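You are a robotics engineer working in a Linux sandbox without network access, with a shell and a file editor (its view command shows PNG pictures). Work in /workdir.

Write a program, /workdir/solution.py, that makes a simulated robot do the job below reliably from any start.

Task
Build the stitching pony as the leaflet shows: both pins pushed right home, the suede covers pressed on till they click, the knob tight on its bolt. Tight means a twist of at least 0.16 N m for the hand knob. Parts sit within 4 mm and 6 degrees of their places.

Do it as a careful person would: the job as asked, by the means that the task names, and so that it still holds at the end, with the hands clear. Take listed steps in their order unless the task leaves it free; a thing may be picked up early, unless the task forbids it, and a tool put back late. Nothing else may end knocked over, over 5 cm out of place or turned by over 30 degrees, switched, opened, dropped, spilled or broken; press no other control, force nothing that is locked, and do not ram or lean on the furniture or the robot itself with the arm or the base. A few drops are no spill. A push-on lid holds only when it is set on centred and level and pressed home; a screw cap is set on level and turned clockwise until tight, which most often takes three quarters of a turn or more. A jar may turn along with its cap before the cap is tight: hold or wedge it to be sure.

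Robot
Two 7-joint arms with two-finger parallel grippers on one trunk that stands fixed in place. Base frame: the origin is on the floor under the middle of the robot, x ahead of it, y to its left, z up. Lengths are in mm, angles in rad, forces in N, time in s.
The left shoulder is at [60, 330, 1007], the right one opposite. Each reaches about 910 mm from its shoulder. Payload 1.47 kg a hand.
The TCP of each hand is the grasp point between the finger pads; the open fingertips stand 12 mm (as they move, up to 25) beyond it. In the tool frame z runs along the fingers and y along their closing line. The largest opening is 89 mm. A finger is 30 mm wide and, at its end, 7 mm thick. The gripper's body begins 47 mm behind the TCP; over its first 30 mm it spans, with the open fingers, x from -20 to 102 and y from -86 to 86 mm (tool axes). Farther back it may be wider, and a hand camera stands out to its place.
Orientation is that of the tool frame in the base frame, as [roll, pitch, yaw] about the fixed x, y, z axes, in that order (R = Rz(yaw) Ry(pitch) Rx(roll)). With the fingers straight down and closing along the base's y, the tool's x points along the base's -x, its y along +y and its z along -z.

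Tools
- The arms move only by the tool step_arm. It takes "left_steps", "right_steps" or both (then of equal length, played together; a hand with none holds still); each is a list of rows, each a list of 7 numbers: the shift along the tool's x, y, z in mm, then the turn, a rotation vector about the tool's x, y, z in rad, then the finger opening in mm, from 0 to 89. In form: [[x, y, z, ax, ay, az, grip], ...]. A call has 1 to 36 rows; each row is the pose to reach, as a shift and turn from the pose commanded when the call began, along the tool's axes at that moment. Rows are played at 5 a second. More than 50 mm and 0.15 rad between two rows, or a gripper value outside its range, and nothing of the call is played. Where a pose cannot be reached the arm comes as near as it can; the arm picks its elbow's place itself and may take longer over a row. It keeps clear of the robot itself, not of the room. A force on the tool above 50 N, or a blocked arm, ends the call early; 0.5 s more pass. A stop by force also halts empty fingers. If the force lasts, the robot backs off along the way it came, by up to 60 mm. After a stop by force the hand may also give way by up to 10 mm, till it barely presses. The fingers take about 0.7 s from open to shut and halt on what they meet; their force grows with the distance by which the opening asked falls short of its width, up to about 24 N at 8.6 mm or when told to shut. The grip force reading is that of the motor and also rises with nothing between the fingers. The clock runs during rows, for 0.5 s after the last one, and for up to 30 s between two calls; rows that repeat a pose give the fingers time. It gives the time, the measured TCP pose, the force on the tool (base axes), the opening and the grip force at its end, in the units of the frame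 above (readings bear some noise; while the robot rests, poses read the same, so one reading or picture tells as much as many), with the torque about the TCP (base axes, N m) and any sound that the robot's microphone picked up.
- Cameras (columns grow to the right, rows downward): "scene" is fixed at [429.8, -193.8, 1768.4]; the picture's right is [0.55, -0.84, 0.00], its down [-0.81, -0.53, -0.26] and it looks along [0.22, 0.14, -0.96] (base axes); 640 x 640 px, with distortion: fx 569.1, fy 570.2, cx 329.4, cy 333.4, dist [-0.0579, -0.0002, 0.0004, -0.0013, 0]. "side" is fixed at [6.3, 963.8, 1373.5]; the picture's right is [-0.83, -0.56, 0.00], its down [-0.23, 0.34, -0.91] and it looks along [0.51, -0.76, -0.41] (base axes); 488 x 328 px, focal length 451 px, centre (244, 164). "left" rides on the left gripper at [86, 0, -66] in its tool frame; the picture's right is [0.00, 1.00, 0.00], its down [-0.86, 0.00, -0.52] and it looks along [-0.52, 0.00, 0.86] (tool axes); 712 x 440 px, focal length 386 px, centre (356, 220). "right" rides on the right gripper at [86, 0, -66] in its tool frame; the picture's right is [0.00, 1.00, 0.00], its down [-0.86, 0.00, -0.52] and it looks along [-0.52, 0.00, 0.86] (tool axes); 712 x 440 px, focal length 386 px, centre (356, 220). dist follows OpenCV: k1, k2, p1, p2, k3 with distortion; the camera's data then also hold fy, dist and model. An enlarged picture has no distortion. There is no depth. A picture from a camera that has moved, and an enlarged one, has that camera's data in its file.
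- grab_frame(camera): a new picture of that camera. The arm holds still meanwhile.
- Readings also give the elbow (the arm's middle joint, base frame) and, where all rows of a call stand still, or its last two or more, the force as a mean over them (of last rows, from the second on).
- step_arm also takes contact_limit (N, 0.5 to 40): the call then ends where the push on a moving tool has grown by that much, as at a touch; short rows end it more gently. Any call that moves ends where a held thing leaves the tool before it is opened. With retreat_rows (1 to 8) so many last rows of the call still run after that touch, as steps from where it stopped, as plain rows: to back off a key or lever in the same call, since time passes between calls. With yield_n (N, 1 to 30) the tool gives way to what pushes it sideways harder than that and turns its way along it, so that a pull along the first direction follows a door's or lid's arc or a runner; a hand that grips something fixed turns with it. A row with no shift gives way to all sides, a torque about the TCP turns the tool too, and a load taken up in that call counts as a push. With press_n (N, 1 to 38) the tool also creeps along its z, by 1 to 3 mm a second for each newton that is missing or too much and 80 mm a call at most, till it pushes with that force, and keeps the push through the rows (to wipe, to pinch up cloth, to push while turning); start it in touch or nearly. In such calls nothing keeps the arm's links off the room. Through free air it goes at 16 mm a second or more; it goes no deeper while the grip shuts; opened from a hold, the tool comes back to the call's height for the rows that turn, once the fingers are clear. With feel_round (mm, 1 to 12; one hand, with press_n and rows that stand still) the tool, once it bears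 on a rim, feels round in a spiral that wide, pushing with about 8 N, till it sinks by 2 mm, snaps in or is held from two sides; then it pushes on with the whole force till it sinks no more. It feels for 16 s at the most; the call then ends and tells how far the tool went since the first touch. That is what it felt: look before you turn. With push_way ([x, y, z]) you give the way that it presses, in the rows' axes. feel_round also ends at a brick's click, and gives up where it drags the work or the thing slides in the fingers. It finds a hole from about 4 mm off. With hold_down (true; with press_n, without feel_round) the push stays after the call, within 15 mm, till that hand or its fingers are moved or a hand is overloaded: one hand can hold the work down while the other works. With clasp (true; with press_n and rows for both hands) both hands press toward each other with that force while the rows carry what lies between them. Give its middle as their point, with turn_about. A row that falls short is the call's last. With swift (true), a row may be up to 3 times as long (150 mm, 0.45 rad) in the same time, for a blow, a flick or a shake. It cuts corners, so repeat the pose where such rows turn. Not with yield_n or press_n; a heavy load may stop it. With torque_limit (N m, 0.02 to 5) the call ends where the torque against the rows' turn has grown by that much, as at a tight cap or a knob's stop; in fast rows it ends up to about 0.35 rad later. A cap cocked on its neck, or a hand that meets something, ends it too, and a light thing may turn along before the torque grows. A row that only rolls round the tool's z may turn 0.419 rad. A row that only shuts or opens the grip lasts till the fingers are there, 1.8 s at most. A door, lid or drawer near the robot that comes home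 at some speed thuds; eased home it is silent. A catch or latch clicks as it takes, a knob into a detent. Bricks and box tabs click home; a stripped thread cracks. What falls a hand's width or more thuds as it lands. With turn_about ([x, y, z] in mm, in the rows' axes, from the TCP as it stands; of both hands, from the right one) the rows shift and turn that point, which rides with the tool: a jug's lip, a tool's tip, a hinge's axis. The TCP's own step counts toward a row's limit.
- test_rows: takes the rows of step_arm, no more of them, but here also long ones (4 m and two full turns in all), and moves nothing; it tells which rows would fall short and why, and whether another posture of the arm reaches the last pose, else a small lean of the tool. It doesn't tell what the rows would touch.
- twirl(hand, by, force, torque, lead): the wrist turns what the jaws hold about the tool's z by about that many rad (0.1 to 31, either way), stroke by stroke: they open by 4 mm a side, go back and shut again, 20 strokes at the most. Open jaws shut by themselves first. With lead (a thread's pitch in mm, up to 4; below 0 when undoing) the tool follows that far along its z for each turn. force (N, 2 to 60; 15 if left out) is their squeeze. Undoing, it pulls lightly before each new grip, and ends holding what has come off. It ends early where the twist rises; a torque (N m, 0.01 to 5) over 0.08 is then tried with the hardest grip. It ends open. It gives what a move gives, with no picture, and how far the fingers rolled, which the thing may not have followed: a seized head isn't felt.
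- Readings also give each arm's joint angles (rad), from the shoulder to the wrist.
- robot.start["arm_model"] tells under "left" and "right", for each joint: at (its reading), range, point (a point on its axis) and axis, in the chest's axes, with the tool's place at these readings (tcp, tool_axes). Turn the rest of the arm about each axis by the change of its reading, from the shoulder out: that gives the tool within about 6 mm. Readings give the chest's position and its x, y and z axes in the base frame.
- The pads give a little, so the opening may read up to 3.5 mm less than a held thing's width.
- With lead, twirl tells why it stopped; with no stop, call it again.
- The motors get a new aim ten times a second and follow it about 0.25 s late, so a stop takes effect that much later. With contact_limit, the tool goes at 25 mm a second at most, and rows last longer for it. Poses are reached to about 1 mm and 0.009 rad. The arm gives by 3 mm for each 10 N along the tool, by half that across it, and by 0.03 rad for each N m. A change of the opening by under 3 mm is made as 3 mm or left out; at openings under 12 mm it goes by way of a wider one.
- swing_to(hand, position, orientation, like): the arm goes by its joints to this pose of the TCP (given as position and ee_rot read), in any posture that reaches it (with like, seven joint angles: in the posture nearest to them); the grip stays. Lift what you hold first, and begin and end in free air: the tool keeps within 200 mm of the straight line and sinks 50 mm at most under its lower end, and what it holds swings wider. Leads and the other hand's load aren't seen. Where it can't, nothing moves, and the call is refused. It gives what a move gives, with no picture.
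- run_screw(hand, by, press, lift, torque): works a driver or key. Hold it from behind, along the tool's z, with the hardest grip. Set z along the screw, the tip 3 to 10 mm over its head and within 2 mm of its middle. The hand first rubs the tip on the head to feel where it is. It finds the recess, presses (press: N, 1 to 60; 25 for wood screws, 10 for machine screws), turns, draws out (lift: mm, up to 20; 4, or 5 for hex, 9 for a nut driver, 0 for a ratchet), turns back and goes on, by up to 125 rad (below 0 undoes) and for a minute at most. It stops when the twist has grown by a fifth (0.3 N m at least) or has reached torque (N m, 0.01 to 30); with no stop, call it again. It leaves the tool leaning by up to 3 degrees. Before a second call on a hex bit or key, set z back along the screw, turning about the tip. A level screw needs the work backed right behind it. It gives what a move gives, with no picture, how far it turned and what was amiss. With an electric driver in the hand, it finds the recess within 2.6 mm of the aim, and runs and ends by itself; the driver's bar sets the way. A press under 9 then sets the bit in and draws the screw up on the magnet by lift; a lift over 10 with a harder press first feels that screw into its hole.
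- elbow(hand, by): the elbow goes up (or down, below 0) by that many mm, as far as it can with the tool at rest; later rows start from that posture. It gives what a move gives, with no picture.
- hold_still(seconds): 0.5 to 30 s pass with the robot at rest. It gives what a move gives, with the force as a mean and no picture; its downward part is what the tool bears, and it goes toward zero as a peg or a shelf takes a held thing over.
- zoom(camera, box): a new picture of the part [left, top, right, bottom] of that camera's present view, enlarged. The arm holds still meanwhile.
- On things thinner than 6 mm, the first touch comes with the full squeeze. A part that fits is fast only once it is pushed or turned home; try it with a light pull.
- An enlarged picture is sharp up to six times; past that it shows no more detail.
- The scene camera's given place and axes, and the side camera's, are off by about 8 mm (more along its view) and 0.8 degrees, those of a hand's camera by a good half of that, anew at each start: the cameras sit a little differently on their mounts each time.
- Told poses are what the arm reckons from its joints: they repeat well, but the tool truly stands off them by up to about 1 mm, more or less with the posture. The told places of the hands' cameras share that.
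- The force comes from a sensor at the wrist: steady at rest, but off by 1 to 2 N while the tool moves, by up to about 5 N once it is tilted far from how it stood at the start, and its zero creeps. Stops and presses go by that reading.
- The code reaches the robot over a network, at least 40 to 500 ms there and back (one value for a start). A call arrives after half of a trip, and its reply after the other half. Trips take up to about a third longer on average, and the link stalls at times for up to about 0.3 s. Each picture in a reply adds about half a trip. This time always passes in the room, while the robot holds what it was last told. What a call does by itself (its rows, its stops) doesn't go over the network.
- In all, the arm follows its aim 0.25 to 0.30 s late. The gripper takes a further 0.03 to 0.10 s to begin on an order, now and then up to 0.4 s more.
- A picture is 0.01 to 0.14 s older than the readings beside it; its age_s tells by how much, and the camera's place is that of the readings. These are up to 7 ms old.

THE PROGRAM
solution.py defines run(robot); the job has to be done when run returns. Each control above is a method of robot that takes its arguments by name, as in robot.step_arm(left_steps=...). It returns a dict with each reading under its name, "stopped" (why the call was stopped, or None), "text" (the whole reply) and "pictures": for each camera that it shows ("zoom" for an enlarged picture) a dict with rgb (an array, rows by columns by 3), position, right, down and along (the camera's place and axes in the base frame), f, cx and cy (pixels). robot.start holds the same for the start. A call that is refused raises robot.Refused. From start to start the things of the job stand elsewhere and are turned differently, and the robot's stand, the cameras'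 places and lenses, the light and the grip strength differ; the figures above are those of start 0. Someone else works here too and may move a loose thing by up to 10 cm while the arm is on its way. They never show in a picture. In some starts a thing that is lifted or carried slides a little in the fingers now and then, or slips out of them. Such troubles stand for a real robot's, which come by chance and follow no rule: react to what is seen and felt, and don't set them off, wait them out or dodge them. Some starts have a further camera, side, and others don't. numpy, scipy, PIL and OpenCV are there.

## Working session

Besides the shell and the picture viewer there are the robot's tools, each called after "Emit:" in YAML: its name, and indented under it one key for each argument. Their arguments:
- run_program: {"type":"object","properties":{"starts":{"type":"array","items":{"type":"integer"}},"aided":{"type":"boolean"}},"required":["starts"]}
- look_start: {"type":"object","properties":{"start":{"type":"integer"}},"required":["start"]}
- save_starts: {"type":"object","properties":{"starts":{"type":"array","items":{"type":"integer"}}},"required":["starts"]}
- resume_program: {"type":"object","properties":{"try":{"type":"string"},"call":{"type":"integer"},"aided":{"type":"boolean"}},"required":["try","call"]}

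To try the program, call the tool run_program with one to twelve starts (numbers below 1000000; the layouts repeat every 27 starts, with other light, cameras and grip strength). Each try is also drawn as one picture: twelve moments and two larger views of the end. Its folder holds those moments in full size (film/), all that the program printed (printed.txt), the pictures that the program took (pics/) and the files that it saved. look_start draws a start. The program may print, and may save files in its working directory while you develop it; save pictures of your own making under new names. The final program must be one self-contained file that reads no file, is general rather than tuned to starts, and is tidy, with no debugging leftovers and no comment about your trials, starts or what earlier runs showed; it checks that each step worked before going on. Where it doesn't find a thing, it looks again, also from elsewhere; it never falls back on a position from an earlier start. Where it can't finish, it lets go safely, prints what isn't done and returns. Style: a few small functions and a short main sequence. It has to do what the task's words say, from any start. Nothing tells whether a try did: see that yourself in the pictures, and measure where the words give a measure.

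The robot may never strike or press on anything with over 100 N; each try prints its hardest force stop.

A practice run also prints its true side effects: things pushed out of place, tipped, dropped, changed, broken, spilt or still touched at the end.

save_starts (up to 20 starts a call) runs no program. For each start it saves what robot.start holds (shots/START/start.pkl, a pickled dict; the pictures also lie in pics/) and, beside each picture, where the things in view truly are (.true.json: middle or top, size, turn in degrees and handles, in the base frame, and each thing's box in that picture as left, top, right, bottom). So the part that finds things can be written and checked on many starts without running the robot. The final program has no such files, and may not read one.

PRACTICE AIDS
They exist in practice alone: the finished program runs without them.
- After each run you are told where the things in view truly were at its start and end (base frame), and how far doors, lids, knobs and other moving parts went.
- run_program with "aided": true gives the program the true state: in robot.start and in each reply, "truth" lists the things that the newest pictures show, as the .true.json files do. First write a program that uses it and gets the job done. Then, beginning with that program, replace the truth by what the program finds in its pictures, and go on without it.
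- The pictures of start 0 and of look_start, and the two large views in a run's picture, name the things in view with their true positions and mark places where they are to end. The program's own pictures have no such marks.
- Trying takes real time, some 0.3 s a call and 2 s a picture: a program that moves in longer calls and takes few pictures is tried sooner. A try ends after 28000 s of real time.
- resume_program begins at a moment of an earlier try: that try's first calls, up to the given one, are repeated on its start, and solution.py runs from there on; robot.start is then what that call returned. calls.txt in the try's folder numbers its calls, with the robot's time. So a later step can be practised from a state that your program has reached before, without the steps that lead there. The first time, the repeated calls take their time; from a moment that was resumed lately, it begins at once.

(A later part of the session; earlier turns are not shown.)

Emit:
run_program:
  starts: [17,6,14,0]
  aided: true

```text
start 17: the program crashed; ended at 203 s after 121 calls; force stops 0; side effects: sp spacer is still touched; picture: runs/031_start17/film.png
truly, at the start (base frame, mm): pony base middle [715.0, -50.0, 769.0], turned -90.0 degrees; spacer block middle [812.0, -106.0, 768.0], turned -56.0 degrees; pony jaw middle [750.0, 296.0, 844.0], turned -94.0 degrees; red headed pin middle [640.0, 290.0, 765.0], turned 174.0 degrees; pony jaw middle [695.0, 243.0, 844.0], turned 125.0 degrees; red headed pin middle [590.0, -383.0, 765.0], turned 178.0 degrees; carriage bolt middle [567.0, 256.0, 765.0], turned 54.0 degrees; wide washer middle [670.0, -265.0, 763.0], turned -180.0 degrees; reel post middle [670.0, -420.0, 784.0], turned 90.0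 degrees; waxed thread reel middle [745.0, -428.0, 772.0], turned -49.0 degrees; round wax cake middle [762.0, -361.0, 762.0], turned 178.0 degrees; suede jaw cover middle [852.0, 129.0, 747.0], turned -179.0 degrees; suede jaw cover middle [654.0, 155.0, 761.0], turned -94.0 degrees; hand knob middle [667.0, -365.0, 762.0], turned 173.0 degrees; jaw board middle [661.0, 240.0, 758.0], turned -94.0 degrees
truly, at the end (base frame, mm): pony base middle [598.0, -49.0, 769.0], turned -90.0 degrees; spacer block middle [598.0, -48.0, 839.0], turned -89.0 degrees; pony jaw middle [750.0, 296.0, 844.0], turned -94.0 degrees; red headed pin middle [640.0, 290.0, 765.0], turned 174.0 degrees; pony jaw middle [695.0, 243.0, 844.0], turned 125.0 degrees; red headed pin middle [590.0, -383.0, 765.0], turned 178.0 degrees; carriage bolt middle [567.0, 256.0, 765.0], turned 54.0 degrees; wide washer middle [670.0, -265.0, 763.0], turned -180.0 degrees; reel post middle [670.0, -420.0, 784.0], turned 90.0 degrees; waxed thread reel middle [745.0, -428.0, 772.0], turned -49.0 degrees; round wax cake middle [762.0, -361.0, 762.0], turned 178.0 degrees; suede jaw cover middle [852.0, 129.0, 747.0], turned -179.0 degrees; suede jaw cover middle [654.0, 155.0, 761.0], turned -94.0 degrees; hand knob middle [667.0, -365.0, 762.0], turned 173.0 degrees; pony parts board middle [685.0, -340.0, 754.0], turned -90.0 degrees; jaw board middle [661.0, 240.0, 758.0], turned -94.0 degrees
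 ~^^^^^^^^^^^^
  File "solution.py", line 2029, in _
    try: old(robot)
         ~~~^^^^^^^
  File "solution.py", line 1905, in run
    persist(cell, install, kind)
    ~~~~~~~^^^^^^^^^^^^^^^^^^^^^
  File "solution.py", line 1930, in new
    def new(*a,**k): return f(old,*a,**k)
                            ~^^^^^^^^^^^^
  File "solution.py", line 2021, in _
    old(cell,step,*a); keep(cell)
    ~~~^^^^^^^^^^^^^^
  File "solution.py", line 1891, in persist
    if step(cell, *arguments):
       ~~~~^^^^^^^^^^^^^^^^^^
  File "solution.py", line 1930, in new
    def new(*a,**k): return f(old,*a,**k)
                            ~^^^^^^^^^^^^
  File "solution.py", line 2004, in _
    try: return old(*a,**k)
                ~~~^^^^^^^^
  File "solution.py", line 1866, in install
    seat = fetch(cell, thing, seats)
  File "solution.py", line 1846, in fetch
    put(*found)
    ~~~^^^^^^^^
  File "solution.py", line 1930, in new
    def new(*a,**k): return f(old,*a,**k)
                            ~^^^^^^^^^^^^
  File "solution.py", line 2004, in _
    try: return old(*a,**k)
                ~~~^^^^^^^^
  File "solution.py", line 1708, in put
    insert(arm, seat, aim)
    ~~~~~~^^^^^^^^^^^^^^^^
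  File "solution.py", line 1656, in insert
    see_load(arm, see_seat(arm, seat))
                  ~~~~~~~~^^^^^^^^^^^
  File "solution.py", line 1578, in see_seat
    recheck(cell, seat.carrier, views, NUDGED, [shift(by * seat.axis) @ seat.carrier.T for by in (6, 12) if seat.steady])
    ~~~~~~~^^^^^^^^^^^^^^^^^^^^^^^^^^^^^^^^^^^^^^^^^^^^^^^^^^^^^^^^^^^^^^^^^^^^^^^^^^^^^^^^^^^^^^^^^^^^^^^^^^^^^^^^^^^^^^
  File "solution.py", line 1930, in new
    def new(*a,**k): return f(old,*a,**k)
                            ~^^^^^^^^^^^^
  File "solution.py", line 1973, in _
    try: old(cell,t,views,*a)
         ~~~^^^^^^^^^^^^^^^^^
  File "solution.py", line 1550, in recheck
    fit({copy: weight, **{view.lens: DRIFT for view in views if view.lens.kind == "own lens"}}, views, FINE[1:], others)
    ~~~^^^^^^^^^^^^^^^^^^^^^^^^^^^^^^^^^^^^^^^^^^^^^^^^^^^^^^^^^^^^^^^^^^^^^^^^^^^^^^^^^^^^^^^^^^^^^^^^^^^^^^^^^^^^^^^^^
  File "solution.py", line 457, in fit
    if found := match_edges(view, thing, reach, [*others, *bodies]):
                ~~~~~~~~~~~^^^^^^^^^^^^^^^^^^^^^^^^^^^^^^^^^^^^^^^^
  File "solution.py", line 417, in match_edges
    edges = thing.shape.outline(apply(inv(thing.T), view.eye))
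            ^^^^^^^^^^^^^^^^^^^
AttributeError: 'Balls' object has no attribute 'outline'

start 6: the program ran to its end; ended at 1215 s after 721 calls; force stops 0; side effects: none; picture: runs/031_start6/film.png
truly, at the start (base frame, mm): pony base middle [678.0, -162.0, 769.0], turned -52.0 degrees; spacer block middle [798.0, -337.0, 768.0], turned 46.0 degrees; pony jaw middle [557.0, 240.0, 762.0], turned -90.0 degrees; red headed pin middle [598.0, 272.0, 752.0], turned 175.0 degrees; pony jaw middle [720.0, 113.0, 844.0], turned -90.0 degrees; red headed pin middle [540.0, -483.0, 765.0], turned 178.0 degrees; carriage bolt middle [540.0, 149.0, 765.0], turned 117.0 degrees; wide washer middle [620.0, -365.0, 763.0], turned -180.0 degrees; reel post middle [620.0, -520.0, 784.0], turned 90.0 degrees; waxed thread reel middle [720.0, -520.0, 772.0], turned 90.0 degrees; round wax cake middle [710.0, -401.0, 762.0], turned -142.0 degrees; suede jaw cover middle [716.0, 1.0, 747.0], turned 83.0 degrees; suede jaw cover middle [569.0, 28.0, 756.0], turned -30.0 degrees; hand knob middle [587.0, -448.0, 762.0], turned 58.0 degrees; jaw board middle [635.0, 140.0, 758.0], turned -90.0 degrees
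truly, at the end (base frame, mm): pony base middle [563.0, -157.0, 769.0], turned -90.0 degrees; spacer block middle [563.0, -157.0, 786.0], turned 90.0 degrees; pony jaw middle [563.0, -174.0, 861.0], turned 90.0 degrees; red headed pin middle [575.0, -140.0, 782.0], turned 179.0 degrees; pony jaw middle [563.0, -141.0, 861.0], turned -90.0 degrees; red headed pin middle [550.0, -174.0, 782.0], turned 0.0 degrees; carriage bolt middle [563.0, -162.0, 864.0], turned -90.0 degrees; wide washer middle [563.0, -192.0, 863.0], turned 180.0 degrees; reel post middle [621.0, -520.0, 784.0], turned 90.0 degrees; waxed thread reel middle [721.0, -520.0, 772.0], turned 90.0 degrees; round wax cake middle [712.0, -401.0, 762.0], turned -143.0 degrees; suede jaw cover middle [563.0, -149.0, 949.0], turned 89.0 degrees; suede jaw cover middle [563.0, -166.0, 949.0], turned -90.0 degrees; hand knob middle [590.0, -443.0, 762.0], turned 58.0 degrees
Starting this step afresh: the right hand got no good hold on the knob
Starting this step afresh: the right hand got no good hold on the knob
Starting this step afresh: the right hand got no good hold on the knob
Starting this step afresh: the right hand got no good hold on the knob
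Starting this step afresh: the right hand got no good hold on the knob
Starting this step afresh: the right hand got no good hold on the knob
Starting this step afresh: the right hand got no good hold on the knob
Starting this step afresh: the right hand got no good hold on the knob
Starting this step afresh: the right hand got no good hold on the knob
Starting this step afresh: the right hand got no good hold on the knob
Starting this step afresh: the right hand got no good hold on the knob
Starting this step afresh: the right hand got no good hold on the knob
Starting this step afresh: the right hand got no good hold on the knob
Starting this step afresh: the right hand got no good hold on the knob
Stopped, as it failed too often. Not done: knob, wax, post, reel
cpu 187 MB 230

start 14: the program ran to its end; ended at 1494 s after 839 calls; force stops 0; side effects: none; picture: runs/031_start14/film.png
truly, at the start (base frame, mm): pony base middle [660.0, -129.0, 769.0], turned 166.0 degrees; spacer block middle [794.0, -287.0, 772.0], turned 51.0 degrees; pony jaw middle [661.0, 246.0, 763.0], turned -32.0 degrees; red headed pin middle [662.0, 293.0, 756.0], turned 145.0 degrees; pony jaw middle [723.0, 167.0, 844.0], turned -91.0 degrees; red headed pin middle [537.0, -422.0, 765.0], turned 176.0 degrees; carriage bolt middle [544.0, 207.0, 765.0], turned 37.0 degrees; wide washer middle [621.0, -307.0, 763.0], turned 178.0 degrees; reel post middle [615.0, -462.0, 784.0], turned 88.0 degrees; waxed thread reel middle [715.0, -466.0, 772.0], turned 88.0 degrees; round wax cake middle [718.0, -386.0, 762.0], turned 88.0 degrees; suede jaw cover middle [749.0, 28.0, 747.0], turned 44.0 degrees; suede jaw cover middle [571.0, 70.0, 755.0], turned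 -91.0 degrees; hand knob middle [618.0, -382.0, 762.0], turned 88.0 degrees; pony parts board middle [633.0, -383.0, 754.0], turned -92.0 degrees; jaw board middle [639.0, 196.0, 758.0], turned -91.0 degrees
truly, at the end (base frame, mm): pony base middle [549.0, -127.0, 769.0], turned -90.0 degrees; spacer block middle [549.0, -127.0, 786.0], turned 89.0 degrees; pony jaw middle [549.0, -143.0, 861.0], turned 89.0 degrees; red headed pin middle [561.0, -109.0, 782.0], turned 178.0 degrees; pony jaw middle [549.0, -111.0, 861.0], turned -91.0 degrees; red headed pin middle [537.0, -144.0, 782.0], turned 0.0 degrees; carriage bolt middle [549.0, -132.0, 864.0], turned -91.0 degrees; wide washer middle [548.0, -162.0, 863.0], turned -178.0 degrees; reel post middle [618.0, -461.0, 784.0], turned 88.0 degrees; waxed thread reel middle [718.0, -466.0, 772.0], turned 88.0 degrees; round wax cake middle [721.0, -386.0, 762.0], turned 88.0 degrees; suede jaw cover middle [549.0, -136.0, 949.0], turned 89.0 degrees; suede jaw cover middle [549.0, -119.0, 949.0], turned 89.0 degrees; hand knob middle [620.0, -381.0, 762.0], turned 86.0 degrees
Starting this step afresh: no hand can get at the pin
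Starting this step afresh: the base isn't where it was
Starting this step afresh: no hand can get at the washer
Starting this step afresh: the right hand got no good hold on the knob
Starting this step afresh: the right hand got no good hold on the knob
Starting this step afresh: the right hand got no good hold on the knob
Starting this step afresh: the right hand got no good hold on the knob
Starting this step afresh: the right hand got no good hold on the knob
Starting this step afresh: the right hand got no good hold on the knob
Starting this step afresh: the right hand got no good hold on the knob
Starting this step afresh: the right hand got no good hold on the knob
Starting this step afresh: the right hand got no good hold on the knob
Starting this step afresh: the right hand got no good hold on the knob
Starting this step afresh: the right hand got no good hold on the knob
Starting this step afresh: the right hand got no good hold on the knob
Starting this step afresh: the right hand got no good hold on the knob
Starting this step afresh: the right hand got no good hold on the knob
Stopped, as it failed too often. Not done: knob, wax, post, reel
cpu 227 MB 225

start 0: the program crashed; ended at 159 s after 93 calls; force stops 0; side effects: sp spacer is still touched; picture: runs/031_start0/film.png
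truly, at the start (base frame, mm): pony base middle [711.0, 20.0, 769.0], turned -2.0 degrees; spacer block middle [859.0, -212.0, 768.0], turned 39.0 degrees; pony jaw middle [718.0, 304.0, 842.0], turned -90.0 degrees; red headed pin middle [638.0, 343.0, 765.0], turned -179.0 degrees; pony jaw middle [752.0, 269.0, 844.0], turned -87.0 degrees; red headed pin middle [590.0, -333.0, 765.0], turned 178.0 degrees; carriage bolt middle [570.0, 301.0, 765.0], turned 20.0 degrees; wide washer middle [670.0, -215.0, 763.0], turned -180.0 degrees; reel post middle [670.0, -370.0, 784.0], turned 90.0 degrees; waxed thread reel middle [717.0, -372.0, 772.0], turned -35.0 degrees; round wax cake middle [758.0, -241.0, 762.0], turned -118.0 degrees; suede jaw cover middle [807.0, 193.0, 755.0], turned 3.0 degrees; suede jaw cover middle [699.0, 167.0, 754.0], turned -87.0 degrees; hand knob middle [671.0, -258.0, 762.0], turned 71.0 degrees; pony parts board middle [685.0, -290.0, 754.0], turned -90.0 degrees; jaw board middle [666.0, 296.0, 758.0], turned -87.0 degrees
truly, at the end (base frame, mm): pony base middle [606.0, 5.0, 769.0], turned -90.0 degrees; spacer block middle [605.0, 1.0, 840.0], turned 90.0 degrees; pony jaw middle [718.0, 304.0, 842.0], turned -90.0 degrees; red headed pin middle [638.0, 343.0, 765.0], turned -179.0 degrees; pony jaw middle [752.0, 269.0, 844.0], turned -87.0 degrees; red headed pin middle [590.0, -333.0, 765.0], turned 178.0 degrees; carriage bolt middle [570.0, 301.0, 765.0], turned -23.0 degrees; wide washer middle [670.0, -215.0, 763.0], turned -180.0 degrees; reel post middle [670.0, -370.0, 784.0], turned 90.0 degrees; waxed thread reel middle [717.0, -372.0, 772.0], turned -35.0 degrees; round wax cake middle [758.0, -241.0, 762.0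], turned -118.0 degrees; suede jaw cover middle [807.0, 193.0, 755.0], turned 3.0 degrees; suede jaw cover middle [699.0, 167.0, 754.0], turned -87.0 degrees; hand knob middle [671.0, -258.0, 762.0], turned 71.0 degrees; jaw board middle [666.0, 296.0, 758.0], turned -87.0 degrees; pony parts board middle [685.0, -290.0, 754.0], turned -90.0 degrees
 ~^^^^^^^^^^^^
  File "solution.py", line 2029, in _
    try: old(robot)
         ~~~^^^^^^^
  File "solution.py", line 1905, in run
    persist(cell, install, kind)
    ~~~~~~~^^^^^^^^^^^^^^^^^^^^^
  File "solution.py", line 1930, in new
    def new(*a,**k): return f(old,*a,**k)
                            ~^^^^^^^^^^^^
  File "solution.py", line 2021, in _
    old(cell,step,*a); keep(cell)
    ~~~^^^^^^^^^^^^^^
  File "solution.py", line 1891, in persist
    if step(cell, *arguments):
       ~~~~^^^^^^^^^^^^^^^^^^
  File "solution.py", line 1930, in new
    def new(*a,**k): return f(old,*a,**k)
                            ~^^^^^^^^^^^^
  File "solution.py", line 2004, in _
    try: return old(*a,**k)
                ~~~^^^^^^^^
  File "solution.py", line 1866, in install
    seat = fetch(cell, thing, seats)
  File "solution.py", line 1846, in fetch
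    put(*found)
    ~~~^^^^^^^^
  File "solution.py", line 1930, in new
    def new(*a,**k): return f(old,*a,**k)
                            ~^^^^^^^^^^^^
  File "solution.py", line 2004, in _
    try: return old(*a,**k)
                ~~~^^^^^^^^
  File "solution.py", line 1708, in put
    insert(arm, seat, aim)
    ~~~~~~^^^^^^^^^^^^^^^^
  File "solution.py", line 1656, in insert
    see_load(arm, see_seat(arm, seat))
                  ~~~~~~~~^^^^^^^^^^^
  File "solution.py", line 1578, in see_seat
    recheck(cell, seat.carrier, views, NUDGED, [shift(by * seat.axis) @ seat.carrier.T for by in (6, 12) if seat.steady])
    ~~~~~~~^^^^^^^^^^^^^^^^^^^^^^^^^^^^^^^^^^^^^^^^^^^^^^^^^^^^^^^^^^^^^^^^^^^^^^^^^^^^^^^^^^^^^^^^^^^^^^^^^^^^^^^^^^^^^^
  File "solution.py", line 1930, in new
    def new(*a,**k): return f(old,*a,**k)
                            ~^^^^^^^^^^^^
  File "solution.py", line 1973, in _
    try: old(cell,t,views,*a)
         ~~~^^^^^^^^^^^^^^^^^
  File "solution.py", line 1550, in recheck
    fit({copy: weight, **{view.lens: DRIFT for view in views if view.lens.kind == "own lens"}}, views, FINE[1:], others)
    ~~~^^^^^^^^^^^^^^^^^^^^^^^^^^^^^^^^^^^^^^^^^^^^^^^^^^^^^^^^^^^^^^^^^^^^^^^^^^^^^^^^^^^^^^^^^^^^^^^^^^^^^^^^^^^^^^^^^
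  File "solution.py", line 457, in fit
    if found := match_edges(view, thing, reach, [*others, *bodies]):
                ~~~~~~~~~~~^^^^^^^^^^^^^^^^^^^^^^^^^^^^^^^^^^^^^^^^
  File "solution.py", line 417, in match_edges
    edges = thing.shape.outline(apply(inv(thing.T), view.eye))
            ^^^^^^^^^^^^^^^^^^^
AttributeError: 'Balls' object has no attribute 'outline'
```

```bash
cd /workdir; cut -c1-220 runs/031_start6/log.txt | awk 'NR>22' | head -230
```

```text
[48 95s c39] LAY_BASE
[48 95s c39]  LOCATE base
[53 106s c41]   find base [ 620.2 -146.5  768.4] up [-0.0, 0.0, 1.0] 0.91 2 views true[ 0.2  0.5 -0.6]
[54 112s c44]  grip base left price 1.8 w 75.5 z [0.16, -0.2, -0.97] -> [0.0, -0.26, -0.97] local [-0.2 -0.  46.7]
[57 116s c44]  recheck base d[ 0.1 -0.7  0.8] r[ 0.1 -0.   0. ] share 0.93/489 1 views true[ 0.3 -0.2  0.2]
[60 122s c44]   width 76.2 F [-0.3 -0.4  0. ]
[62 124s c44]  load base tool d [-1.2  0.  -0.5] r [ 0.  -0.1 -0.1] share 0.89/327 1 views true[1.1 0.1 0. ]
[62 124s c44]  PUT base STAGE [ 560.4 -159.6  740. ] up[0. 0. 1.]
[65 128s c45]   load base tool d [-0.1 -0.   0.1] r [-0.   0.1 -0. ] share 0.85/327 1 views true[ 0.8 -0.3  0.3]
[67 131s c45]     > stopped in row 7 (left hand): CONTACT
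[67 131s c45]   push 6 short -0.1 side [0.7 0.4 0. ] F [-0.4 -0.2 -1.6] w 76.2 stopped
[68 131s c45]   load base tool d [-0.  -0.   0.1] r [-0. -0. -0.] share 0.87/327 1 views true[ 0.6 -0.1 -0.1]
[70 135s c45]   rest base short -0.0 fast False
[70 135s c45] LAY_BASE
[70 135s c45]  LOCATE base
[75 145s c46]   find base [ 561.6 -159.6  768.3] up [-0.0, 0.0, 1.0] 0.90 2 views true[ 0.6  0.4 -0.7]
[75 145s c46] checkpoint 75
[75 145s c46] INSTALL spacer
[75 145s c46]  LOCATE spacer
[80 153s c47]   find spacer [ 798.3 -335.7  768.3] up [-0.0, 0.0, 1.0] 0.95 2 views true[0.3 1.3 0.3]
[80 153s c49]  grip spacer right price 3.4 w 30 z [0.36, -0.35, -0.87] -> [0.5, 0.0, -0.87] local [-0.  -1.7 62.9]
[84 159s c49]  recheck spacer d[ 0.  -0.2  0. ] r[0.1 0.  0. ] share 0.91/59 1 views true[0.3 1.1 0.3]
[87 164s c49]   width 30.1 F [-0.2 -0.7 -0.1]
[89 166s c50]  load spacer tool d [ 0.   0.  -6.5] r [-0.1 -7.1  0.2] share 0.85/53 1 views true[-1.   3.7  5.9]
[89 166s c50]  PUT spacer
[94 173s c50]   recheck base d[-0.1 -0.3  0.8] r[0.  0.1 0. ] share 0.94/846 2 views true[0.4 0.1 0.1]
[94 173s c51]   load spacer tool d [0.9 0.2 6.6] r [-0.5  6.6 -0.4] share 0.81/166 2 views true[0.5 1.4 0.9]
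[96 182s c51]     > stopped in row 31 (right hand): CONTACT
[96 182s c51]   push 6 short 0.8 side [0.5 0.2 0. ] F [-0.3 -0.4  0.6] w 30.1 stopped
[98 182s c51]   recheck base d[ 0.4  0.2 -0.2] r[-0.   0.   0.2] share 0.96/841 2 views true[-0.2  0.3 -0.1]
[98 182s c51]   load spacer tool d [-0.   0.  -0.1] r [ 0.   0.1 -0. ] share 0.80/52 2 views true[0.2 1.4 1.1]
[103 185s c52]   recheck base d[0.4 0.3 0.2] r[0.  0.1 0. ] share 0.93/1254 3 views true[0.2 0.6 0.1]
[103 185s c52]   recheck spacer d[-0.2 -0.6 -0.7] r[-0.1  0.4 -0.1] share 0.95/168 3 views true[-0.   0.8  0.4]
[103 185s c52]   rest spacer short 0.2 fast False
[103 185s c52] checkpoint 103
[103 185s c52] INSTALL jaw
[103 185s c52]  LOCATE jaw
[108 197s c53]   find jaw [557.1 239.9 762.1] up [-0.99, 0.17, -0.01] 0.87 2 views true[ 0.1 -0.1  0.1]
[109 201s c55]  grip jaw right price 3.3 w 50 z [0.71, -0.17, -0.69] -> [-0.01, 0.71, -0.71] local [ -9.5  -0.  124.5]
[112 206s c55]  recheck jaw d[-0.1  0.2 -0.7] r[ 0.2  0.4 -0. ] share 0.84/222 1 views true[-0.   0.2 -0.5]
[115 211s c55]   width 49.9 F [ 0.  -0.2 -0.2]
[117 213s c56]  load jaw tool d [0.3 0.7 0.4] r [-0.4  0.1  0.6] share 0.84/99 1 views true[ 0.5  0.5 -0.3]
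[117 213s c56]  PUT jaw
[124 223s c57]   recheck base d[ 0.3 -0.9  0.1] r[-0.1 -0.1  0. ] share 0.90/550 2 views true[ 0.5 -0.3  0.2]
[124 223s c57]   load jaw tool d [ 0.6 -0.  -0.8] r [ 0.   0.5 -0. ] share 0.87/262 2 views true[ 0.9 -0.2 -0.3]
[126 230s c57]     > stopped in row 17 (right hand): CONTACT
[126 230s c57]   push 6 short 30.9 side [ 0.  -0.4 -0. ] F [0.1 0.4 0.3] w 49.9 stopped
[130 231s c57]   recheck base d[-0.7  0.1  0.3] r[-0.1 -0.  -0.1] share 0.89/751 3 views true[-0.2 -0.1  0.4]
[130 231s c58]   load jaw tool d [-0.4  0.5 -0.1] r [ 0.3  0.4 -0.8] share 0.84/508 3 views true[-0.  -0.1 -0.1]
[132 235s c58]     > stopped in row 7 (right hand): CONTACT
[132 235s c58]   push 6 short 29.6 side [-0.7 -0.8  0. ] F [-0.3  0.  -1.1] w 49.9 stopped
[136 236s c58]   recheck base d[ 0.  -0.1  0. ] r[-0. -0.  0.] share 0.84/755 3 views true[-0.1 -0.2  0.4]
[136 236s c59]   load jaw tool d [0.2 0.  0. ] r [-0.  -0.  -0.1] share 0.85/503 3 views true[-0.2  0.5  0.4]
[138 244s c59]     > stopped in row 25 (right hand): CONTACT
[138 244s c59]   push 6 short -0.6 side [ 0.3 -0.4  0. ] F [-0.1  0.2  0.4] w 49.9 stopped
[141 244s c59]   recheck base d[-0.2  0.5 -0.1] r[-0.1  0.  -0.1] share 0.90/785 3 views true[0.6 0.4 0.4]
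[141 244s c60]   load jaw tool d [-0.3  0.   0.2] r [-0.   0.   0.1] share 0.89/467 3 views true[0.4 0.1 0.4]
[146 249s c60]   recheck base d[-0.1 -0.4 -0.1] r[0.  0.  0.1] share 0.91/876 3 views true[ 0.6 -0.   0.3]
[146 249s c61]   recheck jaw d[-0.7  0.2 -0.3] r[-0.3 -0.4  0.1] share 0.87/666 3 views true[-0.3  0.3  0.1]
[146 249s c61]   rest jaw short -0.3 fast False
[146 249s c61] INSTALL jaw
[146 249s c61]  LOCATE jaw
[152 261s c63]   find jaw [720.4 113.4 844.3] up [-0.01, -0.0, 1.0] 0.87 2 views true[0.4 0.4 0.3]
[152 261s c63]  grip jaw left price 2.3 w 50 z [0.0, -0.7, -0.71] -> [0.0, -0.71, -0.71] local [-4.5 -0.  94.5]
[156 268s c64]  recheck jaw d[ 0.1 -0.4  0.7] r[-0.6 -0.1  0. ] share 0.84/153 1 views true[ 0.5 -0.1  1.1]
[159 274s c64]   width 49.9 F [-0.2 -0.2 -0.1]
[161 276s c64]  load jaw tool d [ 2.6 -0.1  5.5] r [-0.2  1.3 -0. ] share 0.89/113 1 views true[ 0.6 -2.3 -0.7]
[161 276s c64]  PUT jaw
[168 284s c65]   recheck base d[0.1 0.1 0.1] r[-0.2 -0.1  0. ] share 0.88/1264 3 views true[0.6 0.1 0.4]
[168 284s c66]   load jaw tool d [ 0.9 -0.2 -2.2] r [-0.1 -0.9  0.2] share 0.88/541 3 views true[-0.2  0.1  0.8]
[171 296s c66]     > stopped in row 18 (left hand): CONTACT
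[171 296s c66]   push 6 short 0.5 side [-0.2 -0.1  0. ] F [ 0.2 -0.9  0.5] w 49.9 stopped
[174 296s c66]   recheck base d[ 0.4 -0.4 -0.4] r[0.1 0.  0. ] share 0.89/1161 3 views true[ 1.  -0.3 -0. ]
[174 296s c67]   load jaw tool d [0.3 0.  0.2] r [0.1 0.3 0. ] share 0.88/427 3 views true[-0.2 -0.5  0.3]
[179 301s c67]   recheck base d[0.1 0.3 0.1] r[ 0. -0. -0.] share 0.90/1261 3 views true[1.1 0.  0.1]
[179 301s c68]   recheck jaw d[ 0.4 -0.3  0.1] r[ 0.3  0.  -0.2] share 0.88/575 3 views true[1.2 0.1 0.4]
[179 301s c68]   rest jaw short 0.2 fast False
[179 301s c68] checkpoint 179
[179 301s c68] INSTALL pin
[179 301s c68]  LOCATE pin
[184 313s c69]   find pin [598.3 271.7 752.1] up [0.99, -0.12, 0.08] 0.88 2 views true[ 0.3 -0.3  0.1]
[184 313s c70]  grip pin left price 7.5 w 18 z [0.14, -0.02, -0.99] -> [0.77, 0.0, -0.64] local [ 21.   0. -23.]
[187 318s c70]  recheck pin d[-0.1 -0.  -0. ] r[-0.4 -0.2  0. ] share 0.82/155 1 views true[ 0.2 -0.3  0.1]
[190 323s c70]   width 17.9 F [-0.1 -0.5 -0.4]
[192 325s c70]  load pin tool d [-0.1  0.  -0.4] r [-0.  -0.3 -0. ] share 0.82/94 1 views true[ 0.2 -0.5  0.2]
[192 325s c70]  PUT pin
[200 336s c72]   recheck base d[-0.4 -0.1  0.2] r[ 0.1 -0.   0. ] share 0.84/1686 3 views true[ 0.7 -0.1  0.3]
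[200 336s c72]   load pin tool d [ 0.7 -0.  -0.4] r [ 0.1  0.8 -0.1] share 0.87/383 3 views true[0.7 0.6 0.5]
[200 336s c72]   STEADY base
[200 336s c73]    grip base right price 4.9 w 75.5 z [-0.0, 0.71, -0.71] -> [-0.0, 0.71, -0.71] local [35.4 -0.  51.4]
[204 345s c73]    recheck base d[-0.4  1.  -0.5] r[0.1 0.3 0.2] share 0.94/312 1 views true[ 0.3  1.  -0.1]
[207 350s c73]     width 76.2 F [-0.4  0.2 -0.2]
[210 350s c73]   recheck base d[-0.2 -0.8  0.8] r[-0.1 -0.2 -0.3] share 0.85/972 3 views true[0.1 0.1 0.7]
[210 350s c74]   load pin tool d [ 0.1  0.  -0.1] r [ 0. -0. -0.] share 0.89/234 3 views true[0.7 0.7 0.6]
[213 365s c74]     > stopped in row 26 (left hand): CONTACT
[213 365s c74]   push 6 short -3.5 side [ 1.4  0.  -0.5] F [-1.1  1.4 -2.1] w 17.6 stopped
[216 365s c75]   recheck base d[ 0.9 -3.1 -0.4] r[ 0.2 -0.  -0.1] share 0.87/1032 3 views true[ 1.  -0.9  0.3]
[216 365s c75]   load pin tool d [ 0.1 -0.   0.1] r [0. 0. 0.] share 0.59/41 3 views true[ 1.9 -1.2  0.3]
[223 373s c76]   recheck base d[ 0.1  0.7 -0.4] r[ 0.  -0.   0.1] share 0.87/1573 3 views true[ 1.1 -0.3 -0.1]
[223 373s c77]   recheck pin d[-0.1  0.3 -0.4] r[-0.3  0.   0.1] share 0.75/90 3 views true[ 0.8 -0.9  0.9]
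[223 373s c77]   rest pin short -0.3 fast False
[223 373s c77] INSTALL pin
[223 373s c77]  LOCATE pin
[231 388s c78]   find pin [ 540.2 -482.6  766.5] up [0.97, -0.24, 0.01] 0.79 2 views true[0.2 0.4 1.5]
[231 388s c80]  grip pin right price 5.3 w 18 z [0.09, 0.5, -0.86] -> [0.43, 0.5, -0.75] local [ 13.8  -5.  -27.6]
[234 396s c80]  recheck pin d[0.5 0.3 0. ] r[ 0.1 -0.  -0.2] share 0.86/130 1 views true[0.7 0.8 1.5]
[237 401s c80]   width 17.6 F [-0.3 -0.3 -0.3]
[239 403s c80]  load pin tool d [-1.5  1.1  1.5] r [-0.6  2.9  0.6] share 0.85/130 1 views true[0.9 0.3 0.1]
[239 403s c80]  PUT pin
[241 406s c80]   REFUSED swing_to was refused: it found no way there; nothing moved
[242 409s c80]   swing right ended 1.2 rad, 164 mm off
[248 414s c82]   recheck base d[0.  1.1 0.4] r[ 0.1 -0.   0.1] share 0.89/1686 3 views true[1.1 0.8 0.3]
[248 414s c83]   load pin tool d [-0.   0.  -0.3] r [ 0.  -3.1 -0.3] share 0.92/352 3 views true[1.1 0.3 0.2]
[248 414s c83]   STEADY base
[248 414s c83]    grip base left price 6.2 w 75.5 z [0.0, -0.7, -0.71] -> [0.0, -0.7, -0.71] local [-30.5   0.   56.4]
[253 425s c84]    recheck base d[-0.5 -1.7 -0.3] r[-0.4  0.3 -0. ] share 0.89/370 1 views true[ 0.6 -1.   0.1]
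[256 431s c84]     width 76.2 F [-0.8 -0.7  0.1]
[259 431s c85]   recheck base d[ 0.4  1.6 -0.2] r[ 0.  -0.2  0.1] share 0.86/1161 3 views true[ 1.   0.7 -0.1]
[259 431s c85]   load pin tool d [ 0.3  0.1 -0.2] r [-0.   0.4  0. ] share 0.91/238 3 views true[0.9 0.4 0.5]
[261 436s c85]     > stopped in row 9 (right hand): CONTACT
[261 436s c85]   push 6 short 72.3 side [ 1.4  0.  -0.4] F [ 0.  -0.4 -0.3] w 17.6 stopped
[265 438s c86]   recheck base d[1.  2.7 0.2] r[ 0.2 -0.   0.2] share 0.84/1180 3 views true[1.  1.4 0.1]
[265 438s c87]   load pin tool d [ 0.3  0.1 -0.2] r [-0.   0.5  0. ] share 0.92/254 3 views true[0.2 0.6 1.3]
[268 452s c87]     > stopped in row 26 (right hand): CONTACT
[268 452s c87]   push 6 short -1.2 side [ 0.8  0.  -0.2] F [-0.5 -0.8 -0.2] w 17.6 stopped
[271 452s c88]   recheck base d[ 1.  2. -0.] r[-0.2  0.   0.1] share 0.85/1231 3 views true[0.1 1.4 0. ]
[271 452s c88]   load pin tool d [0.  0.  0.1] r [-0. -0.  0.] share 0.72/31 3 views true[ 1.3  0.8 -0.5]
[278 460s c89]   recheck base d[ 0.2 -0.2 -0. ] r[-0.   0.  -0.1] share 0.86/1636 3 views true[0.3 1.2 0. ]
[278 460s c90]   recheck pin d[-0.5 -0.3 -0.2] r[ 0.1 -0.  -0.2] share 0.78/92 3 views true[0.8 1.5 0.4]
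[278 460s c90]   rest pin short 0.1 fast False
[278 460s c90] checkpoint 278
[278 460s c90] INSTALL cover
[278 460s c90]  LOCATE cover
[286 479s c91]   find cover [570.4  28.6 755.7] up [1.0, 0.01, -0.01] 0.87 2 views true[ 1.4  0.6 -0.3]
[287 484s c93]  grip cover right price 5.6 w 54.5 z [0.01, 0.02, -1.0] -> [-0.01, 1.0, -0.0] local [17.9 -0.  15. ]
[291 489s c93]  recheck cover d[-0.6  0.6  0.3] r[-0.4 -0.3 -0.8] share 0.84/212 1 views true[ 0.8  1.3 -0. ]
[294 495s c93]   width 52.8 F [ 0.  -0.3 -0.2]
[296 497s c93]  load cover tool d [-0.7 -0.  -0.5] r [ 0.   1.7 -0. ] share 0.86/194 1 views true[-0.   1.3  0.5]
[296 497s c93]  PUT cover
[305 508s c94]   recheck base d[-0.  -0.4  0.3] r[-0.  -0.1 -0. ] share 0.85/1734 3 views true[0.3 0.8 0.3]
[305 508s c94]   recheck jaw d[-0.1  0.2  0.3] r[-0.1  0.  -0.1] share 0.85/403 3 views true[0.1 1.  0.7]
[305 508s c95]   load cover tool d [-0.  -0.  -0.1] r [ 0.   0.1 -0. ] share 0.86/415 3 views true[ 1.1  0.4 -0.1]
[307 515s c95]     > stopped in row 19 (right hand): CONTACT
[307 515s c95]   push 10 short 2.9 side [ 0.2  0.6 -0. ] F [-0.1  0.2  2.4] w 54.7 stopped
[310 515s c95]   recheck base d[ 0.2  0.5 -0.4] r[-0.  -0.1 -0. ] share 0.83/1633 3 views true[ 0.5  1.3 -0. ]
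[310 515s c95]   recheck jaw d[-0.1  0.4  0.5] r[-0.1 -0.  -0.5] share 0.86/255 3 views true[0.1 0.7 0.6]
[310 515s c96]   load cover tool d [2.4 0.  0.1] r [ 0.4 -1.1  0.4] share 0.91/278 3 views true[ 1.1  1.1 -0. ]
[311 520s c96]     > heard: snap
[311 520s c96]   push 32 short -1.5 side [ 0.5  2.6 -0. ] F [-3.3 -0.2 27.5] w 54.7 FREE
[316 524s c96]   recheck base d[-0.1 -0.8 -0. ] r[0.1 0.1 0. ] share 0.86/1844 3 views true[ 0.4  0.5 -0. ]
[316 524s c97]   recheck jaw d[-0.1  0.2  0.2] r[-0.   0.   0.4] share 0.87/306 3 views true[0.3 0.6 0.2]
[316 524s c97]   recheck cover d[-0.  -4.   0.1] r[-0.9  0.4  0.1] share 0.91/360 3 views true[ 0.  -0.1 -1.5]
[316 524s c97]   rest cover short -0.8 fast True
[316 524s c97] INSTALL cover
[316 524s c97]  LOCATE cover
[321 534s c98]   find cover [716.9   1.4 747.7] up [1.0, 0.0, -0.01] 0.90 2 views true[0.9 0.4 0.7]
[321 534s c99]  grip cover left price 8.8 w 54.5 z [-0.03, -0.25, -0.97] -> [0.01, -0.97, 0.26] local [19.1 -0.  17.1]
[324 539s c99]  recheck cover d[ 0.  -0.3  0.4] r[ 0.7 -0.  -0. ] share 0.89/215 1 views true[1.  0.1 1.1]
[327 544s c99]   width 52.8 F [-0.1 -1.   0.3]
[329 547s c99]  load cover tool d [-2.  -0.1  2.5] r [ -0.1 -13.   -0.1] share 0.80/210 1 views true[ 0.1 -2.1 -0.5]
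[329 547s c99]  PUT cover
[337 556s c100]   recheck base d[-0.2 -1.1  0.6] r[-0.2  0.1 -0.1] share 0.85/1672 3 views true[ 0.2 -0.7  0.6]
[337 556s c100]   recheck jaw d[ 0.  -0.4  0.4] r[ 0.3  0.  -0.1] share 0.84/376 3 views true[ 0.  -1.3  0.9]
[337 556s c100]   load cover tool d [ 2.2  0.  -1.4] r [ 0.1 13.  -0.2] share 0.87/382 3 views true[ 0.1 -0.2  0.1]
[339 565s c101]   push 10 short 0.5 side [ 0.2 -1.9  0. ] F [-0.7 -0.6  9.5] w 54.7 FREE
[342 565s c101]   recheck base d[ 0.2 -1.3 -0.4] r[0.3 0.  0. ] share 0.86/1485 3 views true[ 0.4 -2.   0.2]
[342 565s c101]   recheck jaw d[ 0.1 -0.2  0.2] r[ 0.1  0.  -0. ] share 0.84/226 3 views true[ 0.3 -0.9  0.4]
[342 565s c102]   load cover tool d [ 0.3  0.  -0.2] r [-0.  -0.1  0. ] share 0.84/231 3 views true[ 0.6 -0.1  0.5]
[343 570s c102]     > heard: snap
[343 570s c102]   push 32 short -0.9 side [-0.1 -2.8 -0. ] F [-2.3  0.  25.5] w 54.7 FREE
[348 574s c102]   recheck base d[-0.   1.9 -0.4] r[ 0. -0. -0.] share 0.85/1615 3 views true[ 0.4 -0.  -0.2]
[348 574s c102]   recheck jaw d[ 0.  -0.1  0.1] r[ 0.  -0.   0.1] share 0.80/347 3 views true[ 0.3 -0.9 -0.1]
[348 574s c103]   recheck cover d[-0.   4.3  0.2] r[0.7 0.3 0.3] share 0.94/316 3 views true[ 0.2 -0.6 -0.8]
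[348 574s c103]   rest cover short 0.1 fast True
[348 574s c103] checkpoint 348
[348 574s c103] INSTALL bolt
[348 574s c103]  LOCATE bolt
[354 588s c104]   find bolt [540.6 149.2 765.1] up [1.0, 0.01, -0.0] 0.85 2 views true[0.6 0.2 0.1]
[354 588s c107]  grip bolt left price 6.8 w 22 z [-0.01, -0.26, -0.97] -> [0.0, -0.26, -0.97] local [ 17.1   0.  -22.5]
[357 596s c107]  recheck bolt d[-0.6 -0.1  0.1] r[ 0.4 -0.   0. ] share 0.84/151 1 views true[0.1 0.1 0.1]
[360 601s c107]   width 22.1 F [ 0.  -0.6  0.3]
[362 603s c107]  load bolt tool d [-0.1 -0.3 -0.2] r [ 0.1 -0.1  0.3] share 0.80/129 1 views true[0.3 0.6 0.3]
[362 603s c107]  PUT bolt
[369 612s c109]   recheck base d[-0.4 -0.1  0.4] r[-0.2 -0.   0. ] share 0.86/1734 3 views true[-0.1 -0.1  0.2]
[369 612s c109]   recheck jaw d[-0.  -0.2 -0. ] r[ 0.1 -0.1 -0.4] share 0.93/172 3 views true[-0.3 -0.7  0.1]
[369 612s c110]   load bolt tool d [-0.8 -0.6  1. ] r [-0.   0.1  0.5] share 0.78/523 3 views true[ 0.3 -0.6 -0.2]
[369 612s c110]   STEADY base
[369 612s c110]    grip base right price 4.8 w 75.5 z [-0.01, 0.71, -0.71] -> [-0.01, 0.71, -0.71] local [35.4  0.  51.4]
[374 624s c111]    recheck base d[0.1 1.2 0.2] r[0.1 0.2 0.1] share 0.89/372 1 views true[0.1 1.1 0.4]
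[377 629s c111]     width 76.2 F [ 0.  -0.1 -0.4]
[380 629s c111]   recheck base d[-0.2 -0.8  0.2] r[-0.  -0.1 -0.1] share 0.86/1112 3 views true[-0.2  0.3  0.6]
[380 629s c112]   recheck jaw d[-0. -0. -0.] r[-0.  -0.1 -0.1] share 0.90/92 3 views true[-0.4 -0.2  0.6]
[380 629s c112]   load bolt tool d [ 0.1 -0.1 -0.1] r [ 0. -0.  0.] share 0.78/338 3 views true[ 0.2 -0.5 -0.2]
[383 647s c112]   push 6 short -4.1 side [0.7 0.  0.4] F [-0.5  2.2 -1.5] w 22.1 FREE
[385 647s c113]   recheck base d[ 1.2 -0.8 -0.4] r[ 0.   0.2 -0.3] share 0.84/500 2 views true[0.1 0.5 0.2]
[385 647s c113]   recheck jaw d[ 0.4 -0.  -0. ] r[ 0.   0.2 -0. ] share 0.65/32 2 views true[ 1.6  3.9 -0.8]
[385 647s c113]   load bolt tool d [-0.2  0.  -0.3] r [-0.  -0.1 -0. ] share 0.68/46 2 views true[ 0.  -0.3  0.7]
[392 653s c114]   recheck base d[-0.7  1.1  0.1] r[-0.1 -0.2  0.2] share 0.85/1481 3 views true[0.4 0.5 0.2]
[392 653s c114]   recheck jaw d[-0.1 -0.2 -0.1] r[ 0.1 -0.  -0.3] share 0.87/153 3 views true[0.  0.  0.1]
[392 653s c115]   recheck bolt d[-0.6  5.  -0.7] r[-0.9 -0.  -0.3] share 0.77/136 3 views true[ 0.5 -0.3  2. ]
[392 653s c115]   rest bolt short 1.0 fast False
[392 653s c115] checkpoint 392
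[392 653s c115] INSTALL washer
[392 653s c115]  LOCATE washer
[399 667s c116]   find washer [ 621.  -363.6  763.4] up [0.91, -0.41, -0.02] 0.86 2 views true[0.  1.4 0.4]
[399 667s c117]  grip washer right price 8.2 w 27.4 z [0.07, 0.02, -1.0] -> [0.94, 0.01, -0.34] local [ 19.5  -7.1 -12. ]
[403 675s c117]  recheck washer d[ 0.1 -0.4 -0.2] r[-0.1  0.  -0. ] share 0.84/91 1 views true[0.1 1.1 0.2]
[406 680s c117]   width 27.2 F [-0.5 -0.4  0.6]
[408 682s c117]  load washer tool d [0.9 0.5 0.5] r [-0.3  0.3  0.9] share 0.84/87 1 views true[0.9 0.7 0.2]
[408 682s c117]  PUT washer
[415 692s c119]   recheck base d[ 0.4  0.5 -0.6] r[ 0.1 -0.  -0.1] share 0.85/2077 3 views true[ 0.8  1.  -0.4]
[415 692s c119]   recheck bolt d[ 0.6  0.7 -1.5] r[ 1.4 -0.   0.8] share 0.79/154 3 views true[ 1.2 -0.1  0.2]
[415 692s c119]   load washer tool d [-0.6  0.4  0.6] r [-0.3  1.4  0.5] share 0.88/166 3 views true[0.  0.  0.2]
[415 692s c119]   STEADY bolt
[415 692s c120]    grip bolt left price 5.6 w 22 z [0.02, -0.85, -0.52] -> [0.02, -0.85, -0.52] local [ -0.    0.1 -29.7]
[417 698s c120]    recheck bolt d[0.  0.1 0. ] r[ 0.  0. -0.] share 0.66/53 1 views true[ 1.2 -0.   0.2]
[420 702s c120]     width 22.1 F [ 0.2 -1.   0.4]
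[423 702s c121]   recheck base d[-0.   0.   0.1] r[ 0. -0.  0.] share 0.85/1426 3 views true[ 0.7  1.1 -0.3]
[423 702s c121]   recheck bolt d[ 0.6  0.6 -1.5] r[ 1.5 -0.   0.6] share 0.82/147 3 views true[ 1.1 -0.2  0.3]
[423 702s c122]   load washer tool d [-0.  0.  0.] r [-0.  0.  0.] share 0.86/94 3 views true[ 0.1 -0.   0.2]
[425 710s c122]   push 6 short -2.1 side [0.6 0.  0.3] F [ 0.3 -5.9 -0.1] w 26.9 FREE
[428 710s c122]   recheck base d[ 0.9  0.8 -0.5] r[-0.7 -0.  -0.1] share 0.76/1439 3 views true[ 1.6  0.9 -0.8]
[428 710s c122]   recheck bolt d[-0.1 -0.  -0.7] r[ 0.7  0.  -0.3] share 0.83/73 3 views true[ 0.3 -0.9  0.6]
[428 710s c123]   load washer tool d [-0. -0. -0.] r [ 0. -0.  0.] share 0.38/14 3 views true[ 1.8 -2.2  0.1]
[435 718s c123]   recheck base d[-2.1 -0.6  0.7] r[ 0.7  0.1 -0.5] share 0.81/2098 3 views true[ 0.5  0.3 -0.2]
[435 718s c124]   recheck bolt d[-0.2  0.1 -1.1] r[ 0.7 -0.  -0.2] share 0.65/157 3 views true[ 0.1 -0.6  0.8]
[435 718s c124]   recheck washer d[-4.2 -2.3  1.2] r[-0.1  0.  -0.4] share 0.83/54 3 views true[-0.5 -0.5  1.3]
[435 718s c124]   rest washer short -1.0 fast False
[435 718s c124] checkpoint 435
[435 718s c124] INSTALL knob
```

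```bash
cd /workdir; cut -c1-220 runs/031_start6/log.txt | awk 'NR>251' | head -24; echo; grep -n "PRINT\|REFUSED\|ended\|STAGE\|INSTALL" runs/031_start14/log.txt | cut -c1-200 | head -50
```

```text
[435 718s c124] INSTALL knob
[435 718s c124]  LOCATE knob
[442 732s c124]   find knob [ 588.9 -447.   762.3] up [-0.01, -0.03, 1.0] 0.83 2 views true[-0.1  1.   0.3]
[442 732s c127]  grip knob right price 8.9 w 32.3 z [0.02, -0.02, -1.0] -> [0.01, 1.0, -0.0] local [-0.   0.  27.3]
[445 737s c127]  recheck knob d[ 0.3 -0.2  0.5] r[-0.   0.3  0.1] share 0.74/139 1 views true[0.2 0.8 0.8]
[450 745s c127]   width 44.5 F [-0.2 -0.3 -0.8]
[450 745s c127] PRINT Starting this step afresh: the right hand got no good hold on the knob
[450 745s c127] CLEAR_HANDS
[452 750s c127] LOCATE base
[458 758s c128]  find base [ 563.7 -156.9  850.4] up [-0.0, 0.0, 1.0] 0.79 2 views true[ 0.7  0.1 81.4]
[458 758s c128] INSTALL knob
[458 758s c128]  LOCATE knob
[464 767s c129]   find knob [ 588.6 -448.2  762.8] up [-0.04, -0.02, 1.0] 0.83 2 views true[-0.4 -0.2  0.8]
[464 767s c131]  grip knob right price 8.8 w 32.3 z [0.0, -0.04, -1.0] -> [0.01, 1.0, 0.0] local [-0.  -0.  27.3]
[467 772s c131]  recheck knob d[ 0.5  0.1 -0. ] r[-0.1  0.1 -0.1] share 0.73/139 1 views true[ 0.1 -0.1  0.8]
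[472 780s c131]   width 44.5 F [ 0.1 -0.5 -1.4]
[472 780s c131] PRINT Starting this step afresh: the right hand got no good hold on the knob
[472 780s c131] CLEAR_HANDS
[474 785s c131] LOCATE base
[479 792s c132]  find base [ 563.7 -157.2  850.8] up [-0.0, 0.0, 1.0] 0.81 2 views true[ 0.7 -0.2 81.8]
[479 792s c132] INSTALL knob
[479 792s c132]  LOCATE knob
[485 804s c133]   find knob [ 589.1 -447.3  763.4] up [-0.01, 0.04, 1.0] 0.80 2 views true[-0.9  0.7  1.4]
[485 804s c135]  grip knob right price 8.9 w 32.3 z [-0.04, 0.01, -1.0] -> [0.0, 1.0, 0.0] local [-0.   0.  27.3]

30:[63 124s c49]  PUT base STAGE [ 554.6 -113.   740. ] up[0. 0. 1.]
40:[75 142s c51] INSTALL spacer
58:[102 186s c57] INSTALL jaw
65:[118 219s c61]  PUT jaw STAGE [592.8 161.2 749. ] up[0. 0. 1.]
71:[127 236s c61] INSTALL jaw
79:[141 260s c64]   REFUSED swing_to was refused: it found no way there; nothing moved
89:[160 292s c68] INSTALL jaw
115:[203 357s c77] INSTALL pin
137:[248 435s c87] INSTALL pin
140:[255 450s c90] PRINT Starting this step afresh: no hand can get at the pin
144:[261 462s c91] INSTALL pin
151:[274 488s c96]  PUT pin STAGE [615.5 272.  765.2] up[ 1. -0.  0.]
161:[290 507s c99] INSTALL pin
184:[336 584s c109] INSTALL cover
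206:[369 639s c115] INSTALL cover
215:[391 677s c119] PRINT Starting this step afresh: the base isn't where it was
218:[394 686s c119]   PUT cover STAGE [660.4  -3.4 747.2] up[1. 0. 0.]
226:[408 710s c122] INSTALL cover
259:[452 778s c128] INSTALL bolt
286:[496 855s c141] INSTALL washer
289:[502 868s c147] PRINT Starting this step afresh: no hand can get at the washer
293:[509 885s c149] INSTALL washer
301:[526 909s c151]   REFUSED swing_to was refused: it found no way there; nothing moved
321:[554 954s c159] INSTALL knob
327:[568 983s c164] PRINT Starting this step afresh: the right hand got no good hold on the knob
331:[574 994s c166] INSTALL knob
337:[589 1022s c169] PRINT Starting this step afresh: the right hand got no good hold on the knob
341:[595 1033s c170] INSTALL knob
347:[609 1061s c174] PRINT Starting this step afresh: the right hand got no good hold on the knob
351:[615 1072s c175] INSTALL knob
357:[629 1099s c179] PRINT Starting this step afresh: the right hand got no good hold on the knob
361:[635 1111s c180] INSTALL knob
367:[649 1136s c183] PRINT Starting this step afresh: the right hand got no good hold on the knob
371:[655 1148s c185] INSTALL knob
377:[669 1175s c188] PRINT Starting this step afresh: the right hand got no good hold on the knob
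381:[676 1188s c189] INSTALL knob
387:[690 1214s c193] PRINT Starting this step afresh: the right hand got no good hold on the knob
391:[697 1228s c194] INSTALL knob
397:[711 1254s c197] PRINT Starting this step afresh: the right hand got no good hold on the knob
401:[718 1268s c199] INSTALL knob
407:[732 1292s c202] PRINT Starting this step afresh: the right hand got no good hold on the knob
411:[739 1306s c204] INSTALL knob
417:[753 1332s c207] PRINT Starting this step afresh: the right hand got no good hold on the knob
421:[760 1346s c209] INSTALL knob
427:[773 1370s c212] PRINT Starting this step afresh: the right hand got no good hold on the knob
431:[780 1384s c214] INSTALL knob
437:[794 1407s c217] PRINT Starting this step afresh: the right hand got no good hold on the knob
441:[802 1423s c219] INSTALL knob
447:[816 1448s c222] PRINT Starting this step afresh: the right hand got no good hold on the knob
451:[823 1462s c224] INSTALL knob
```

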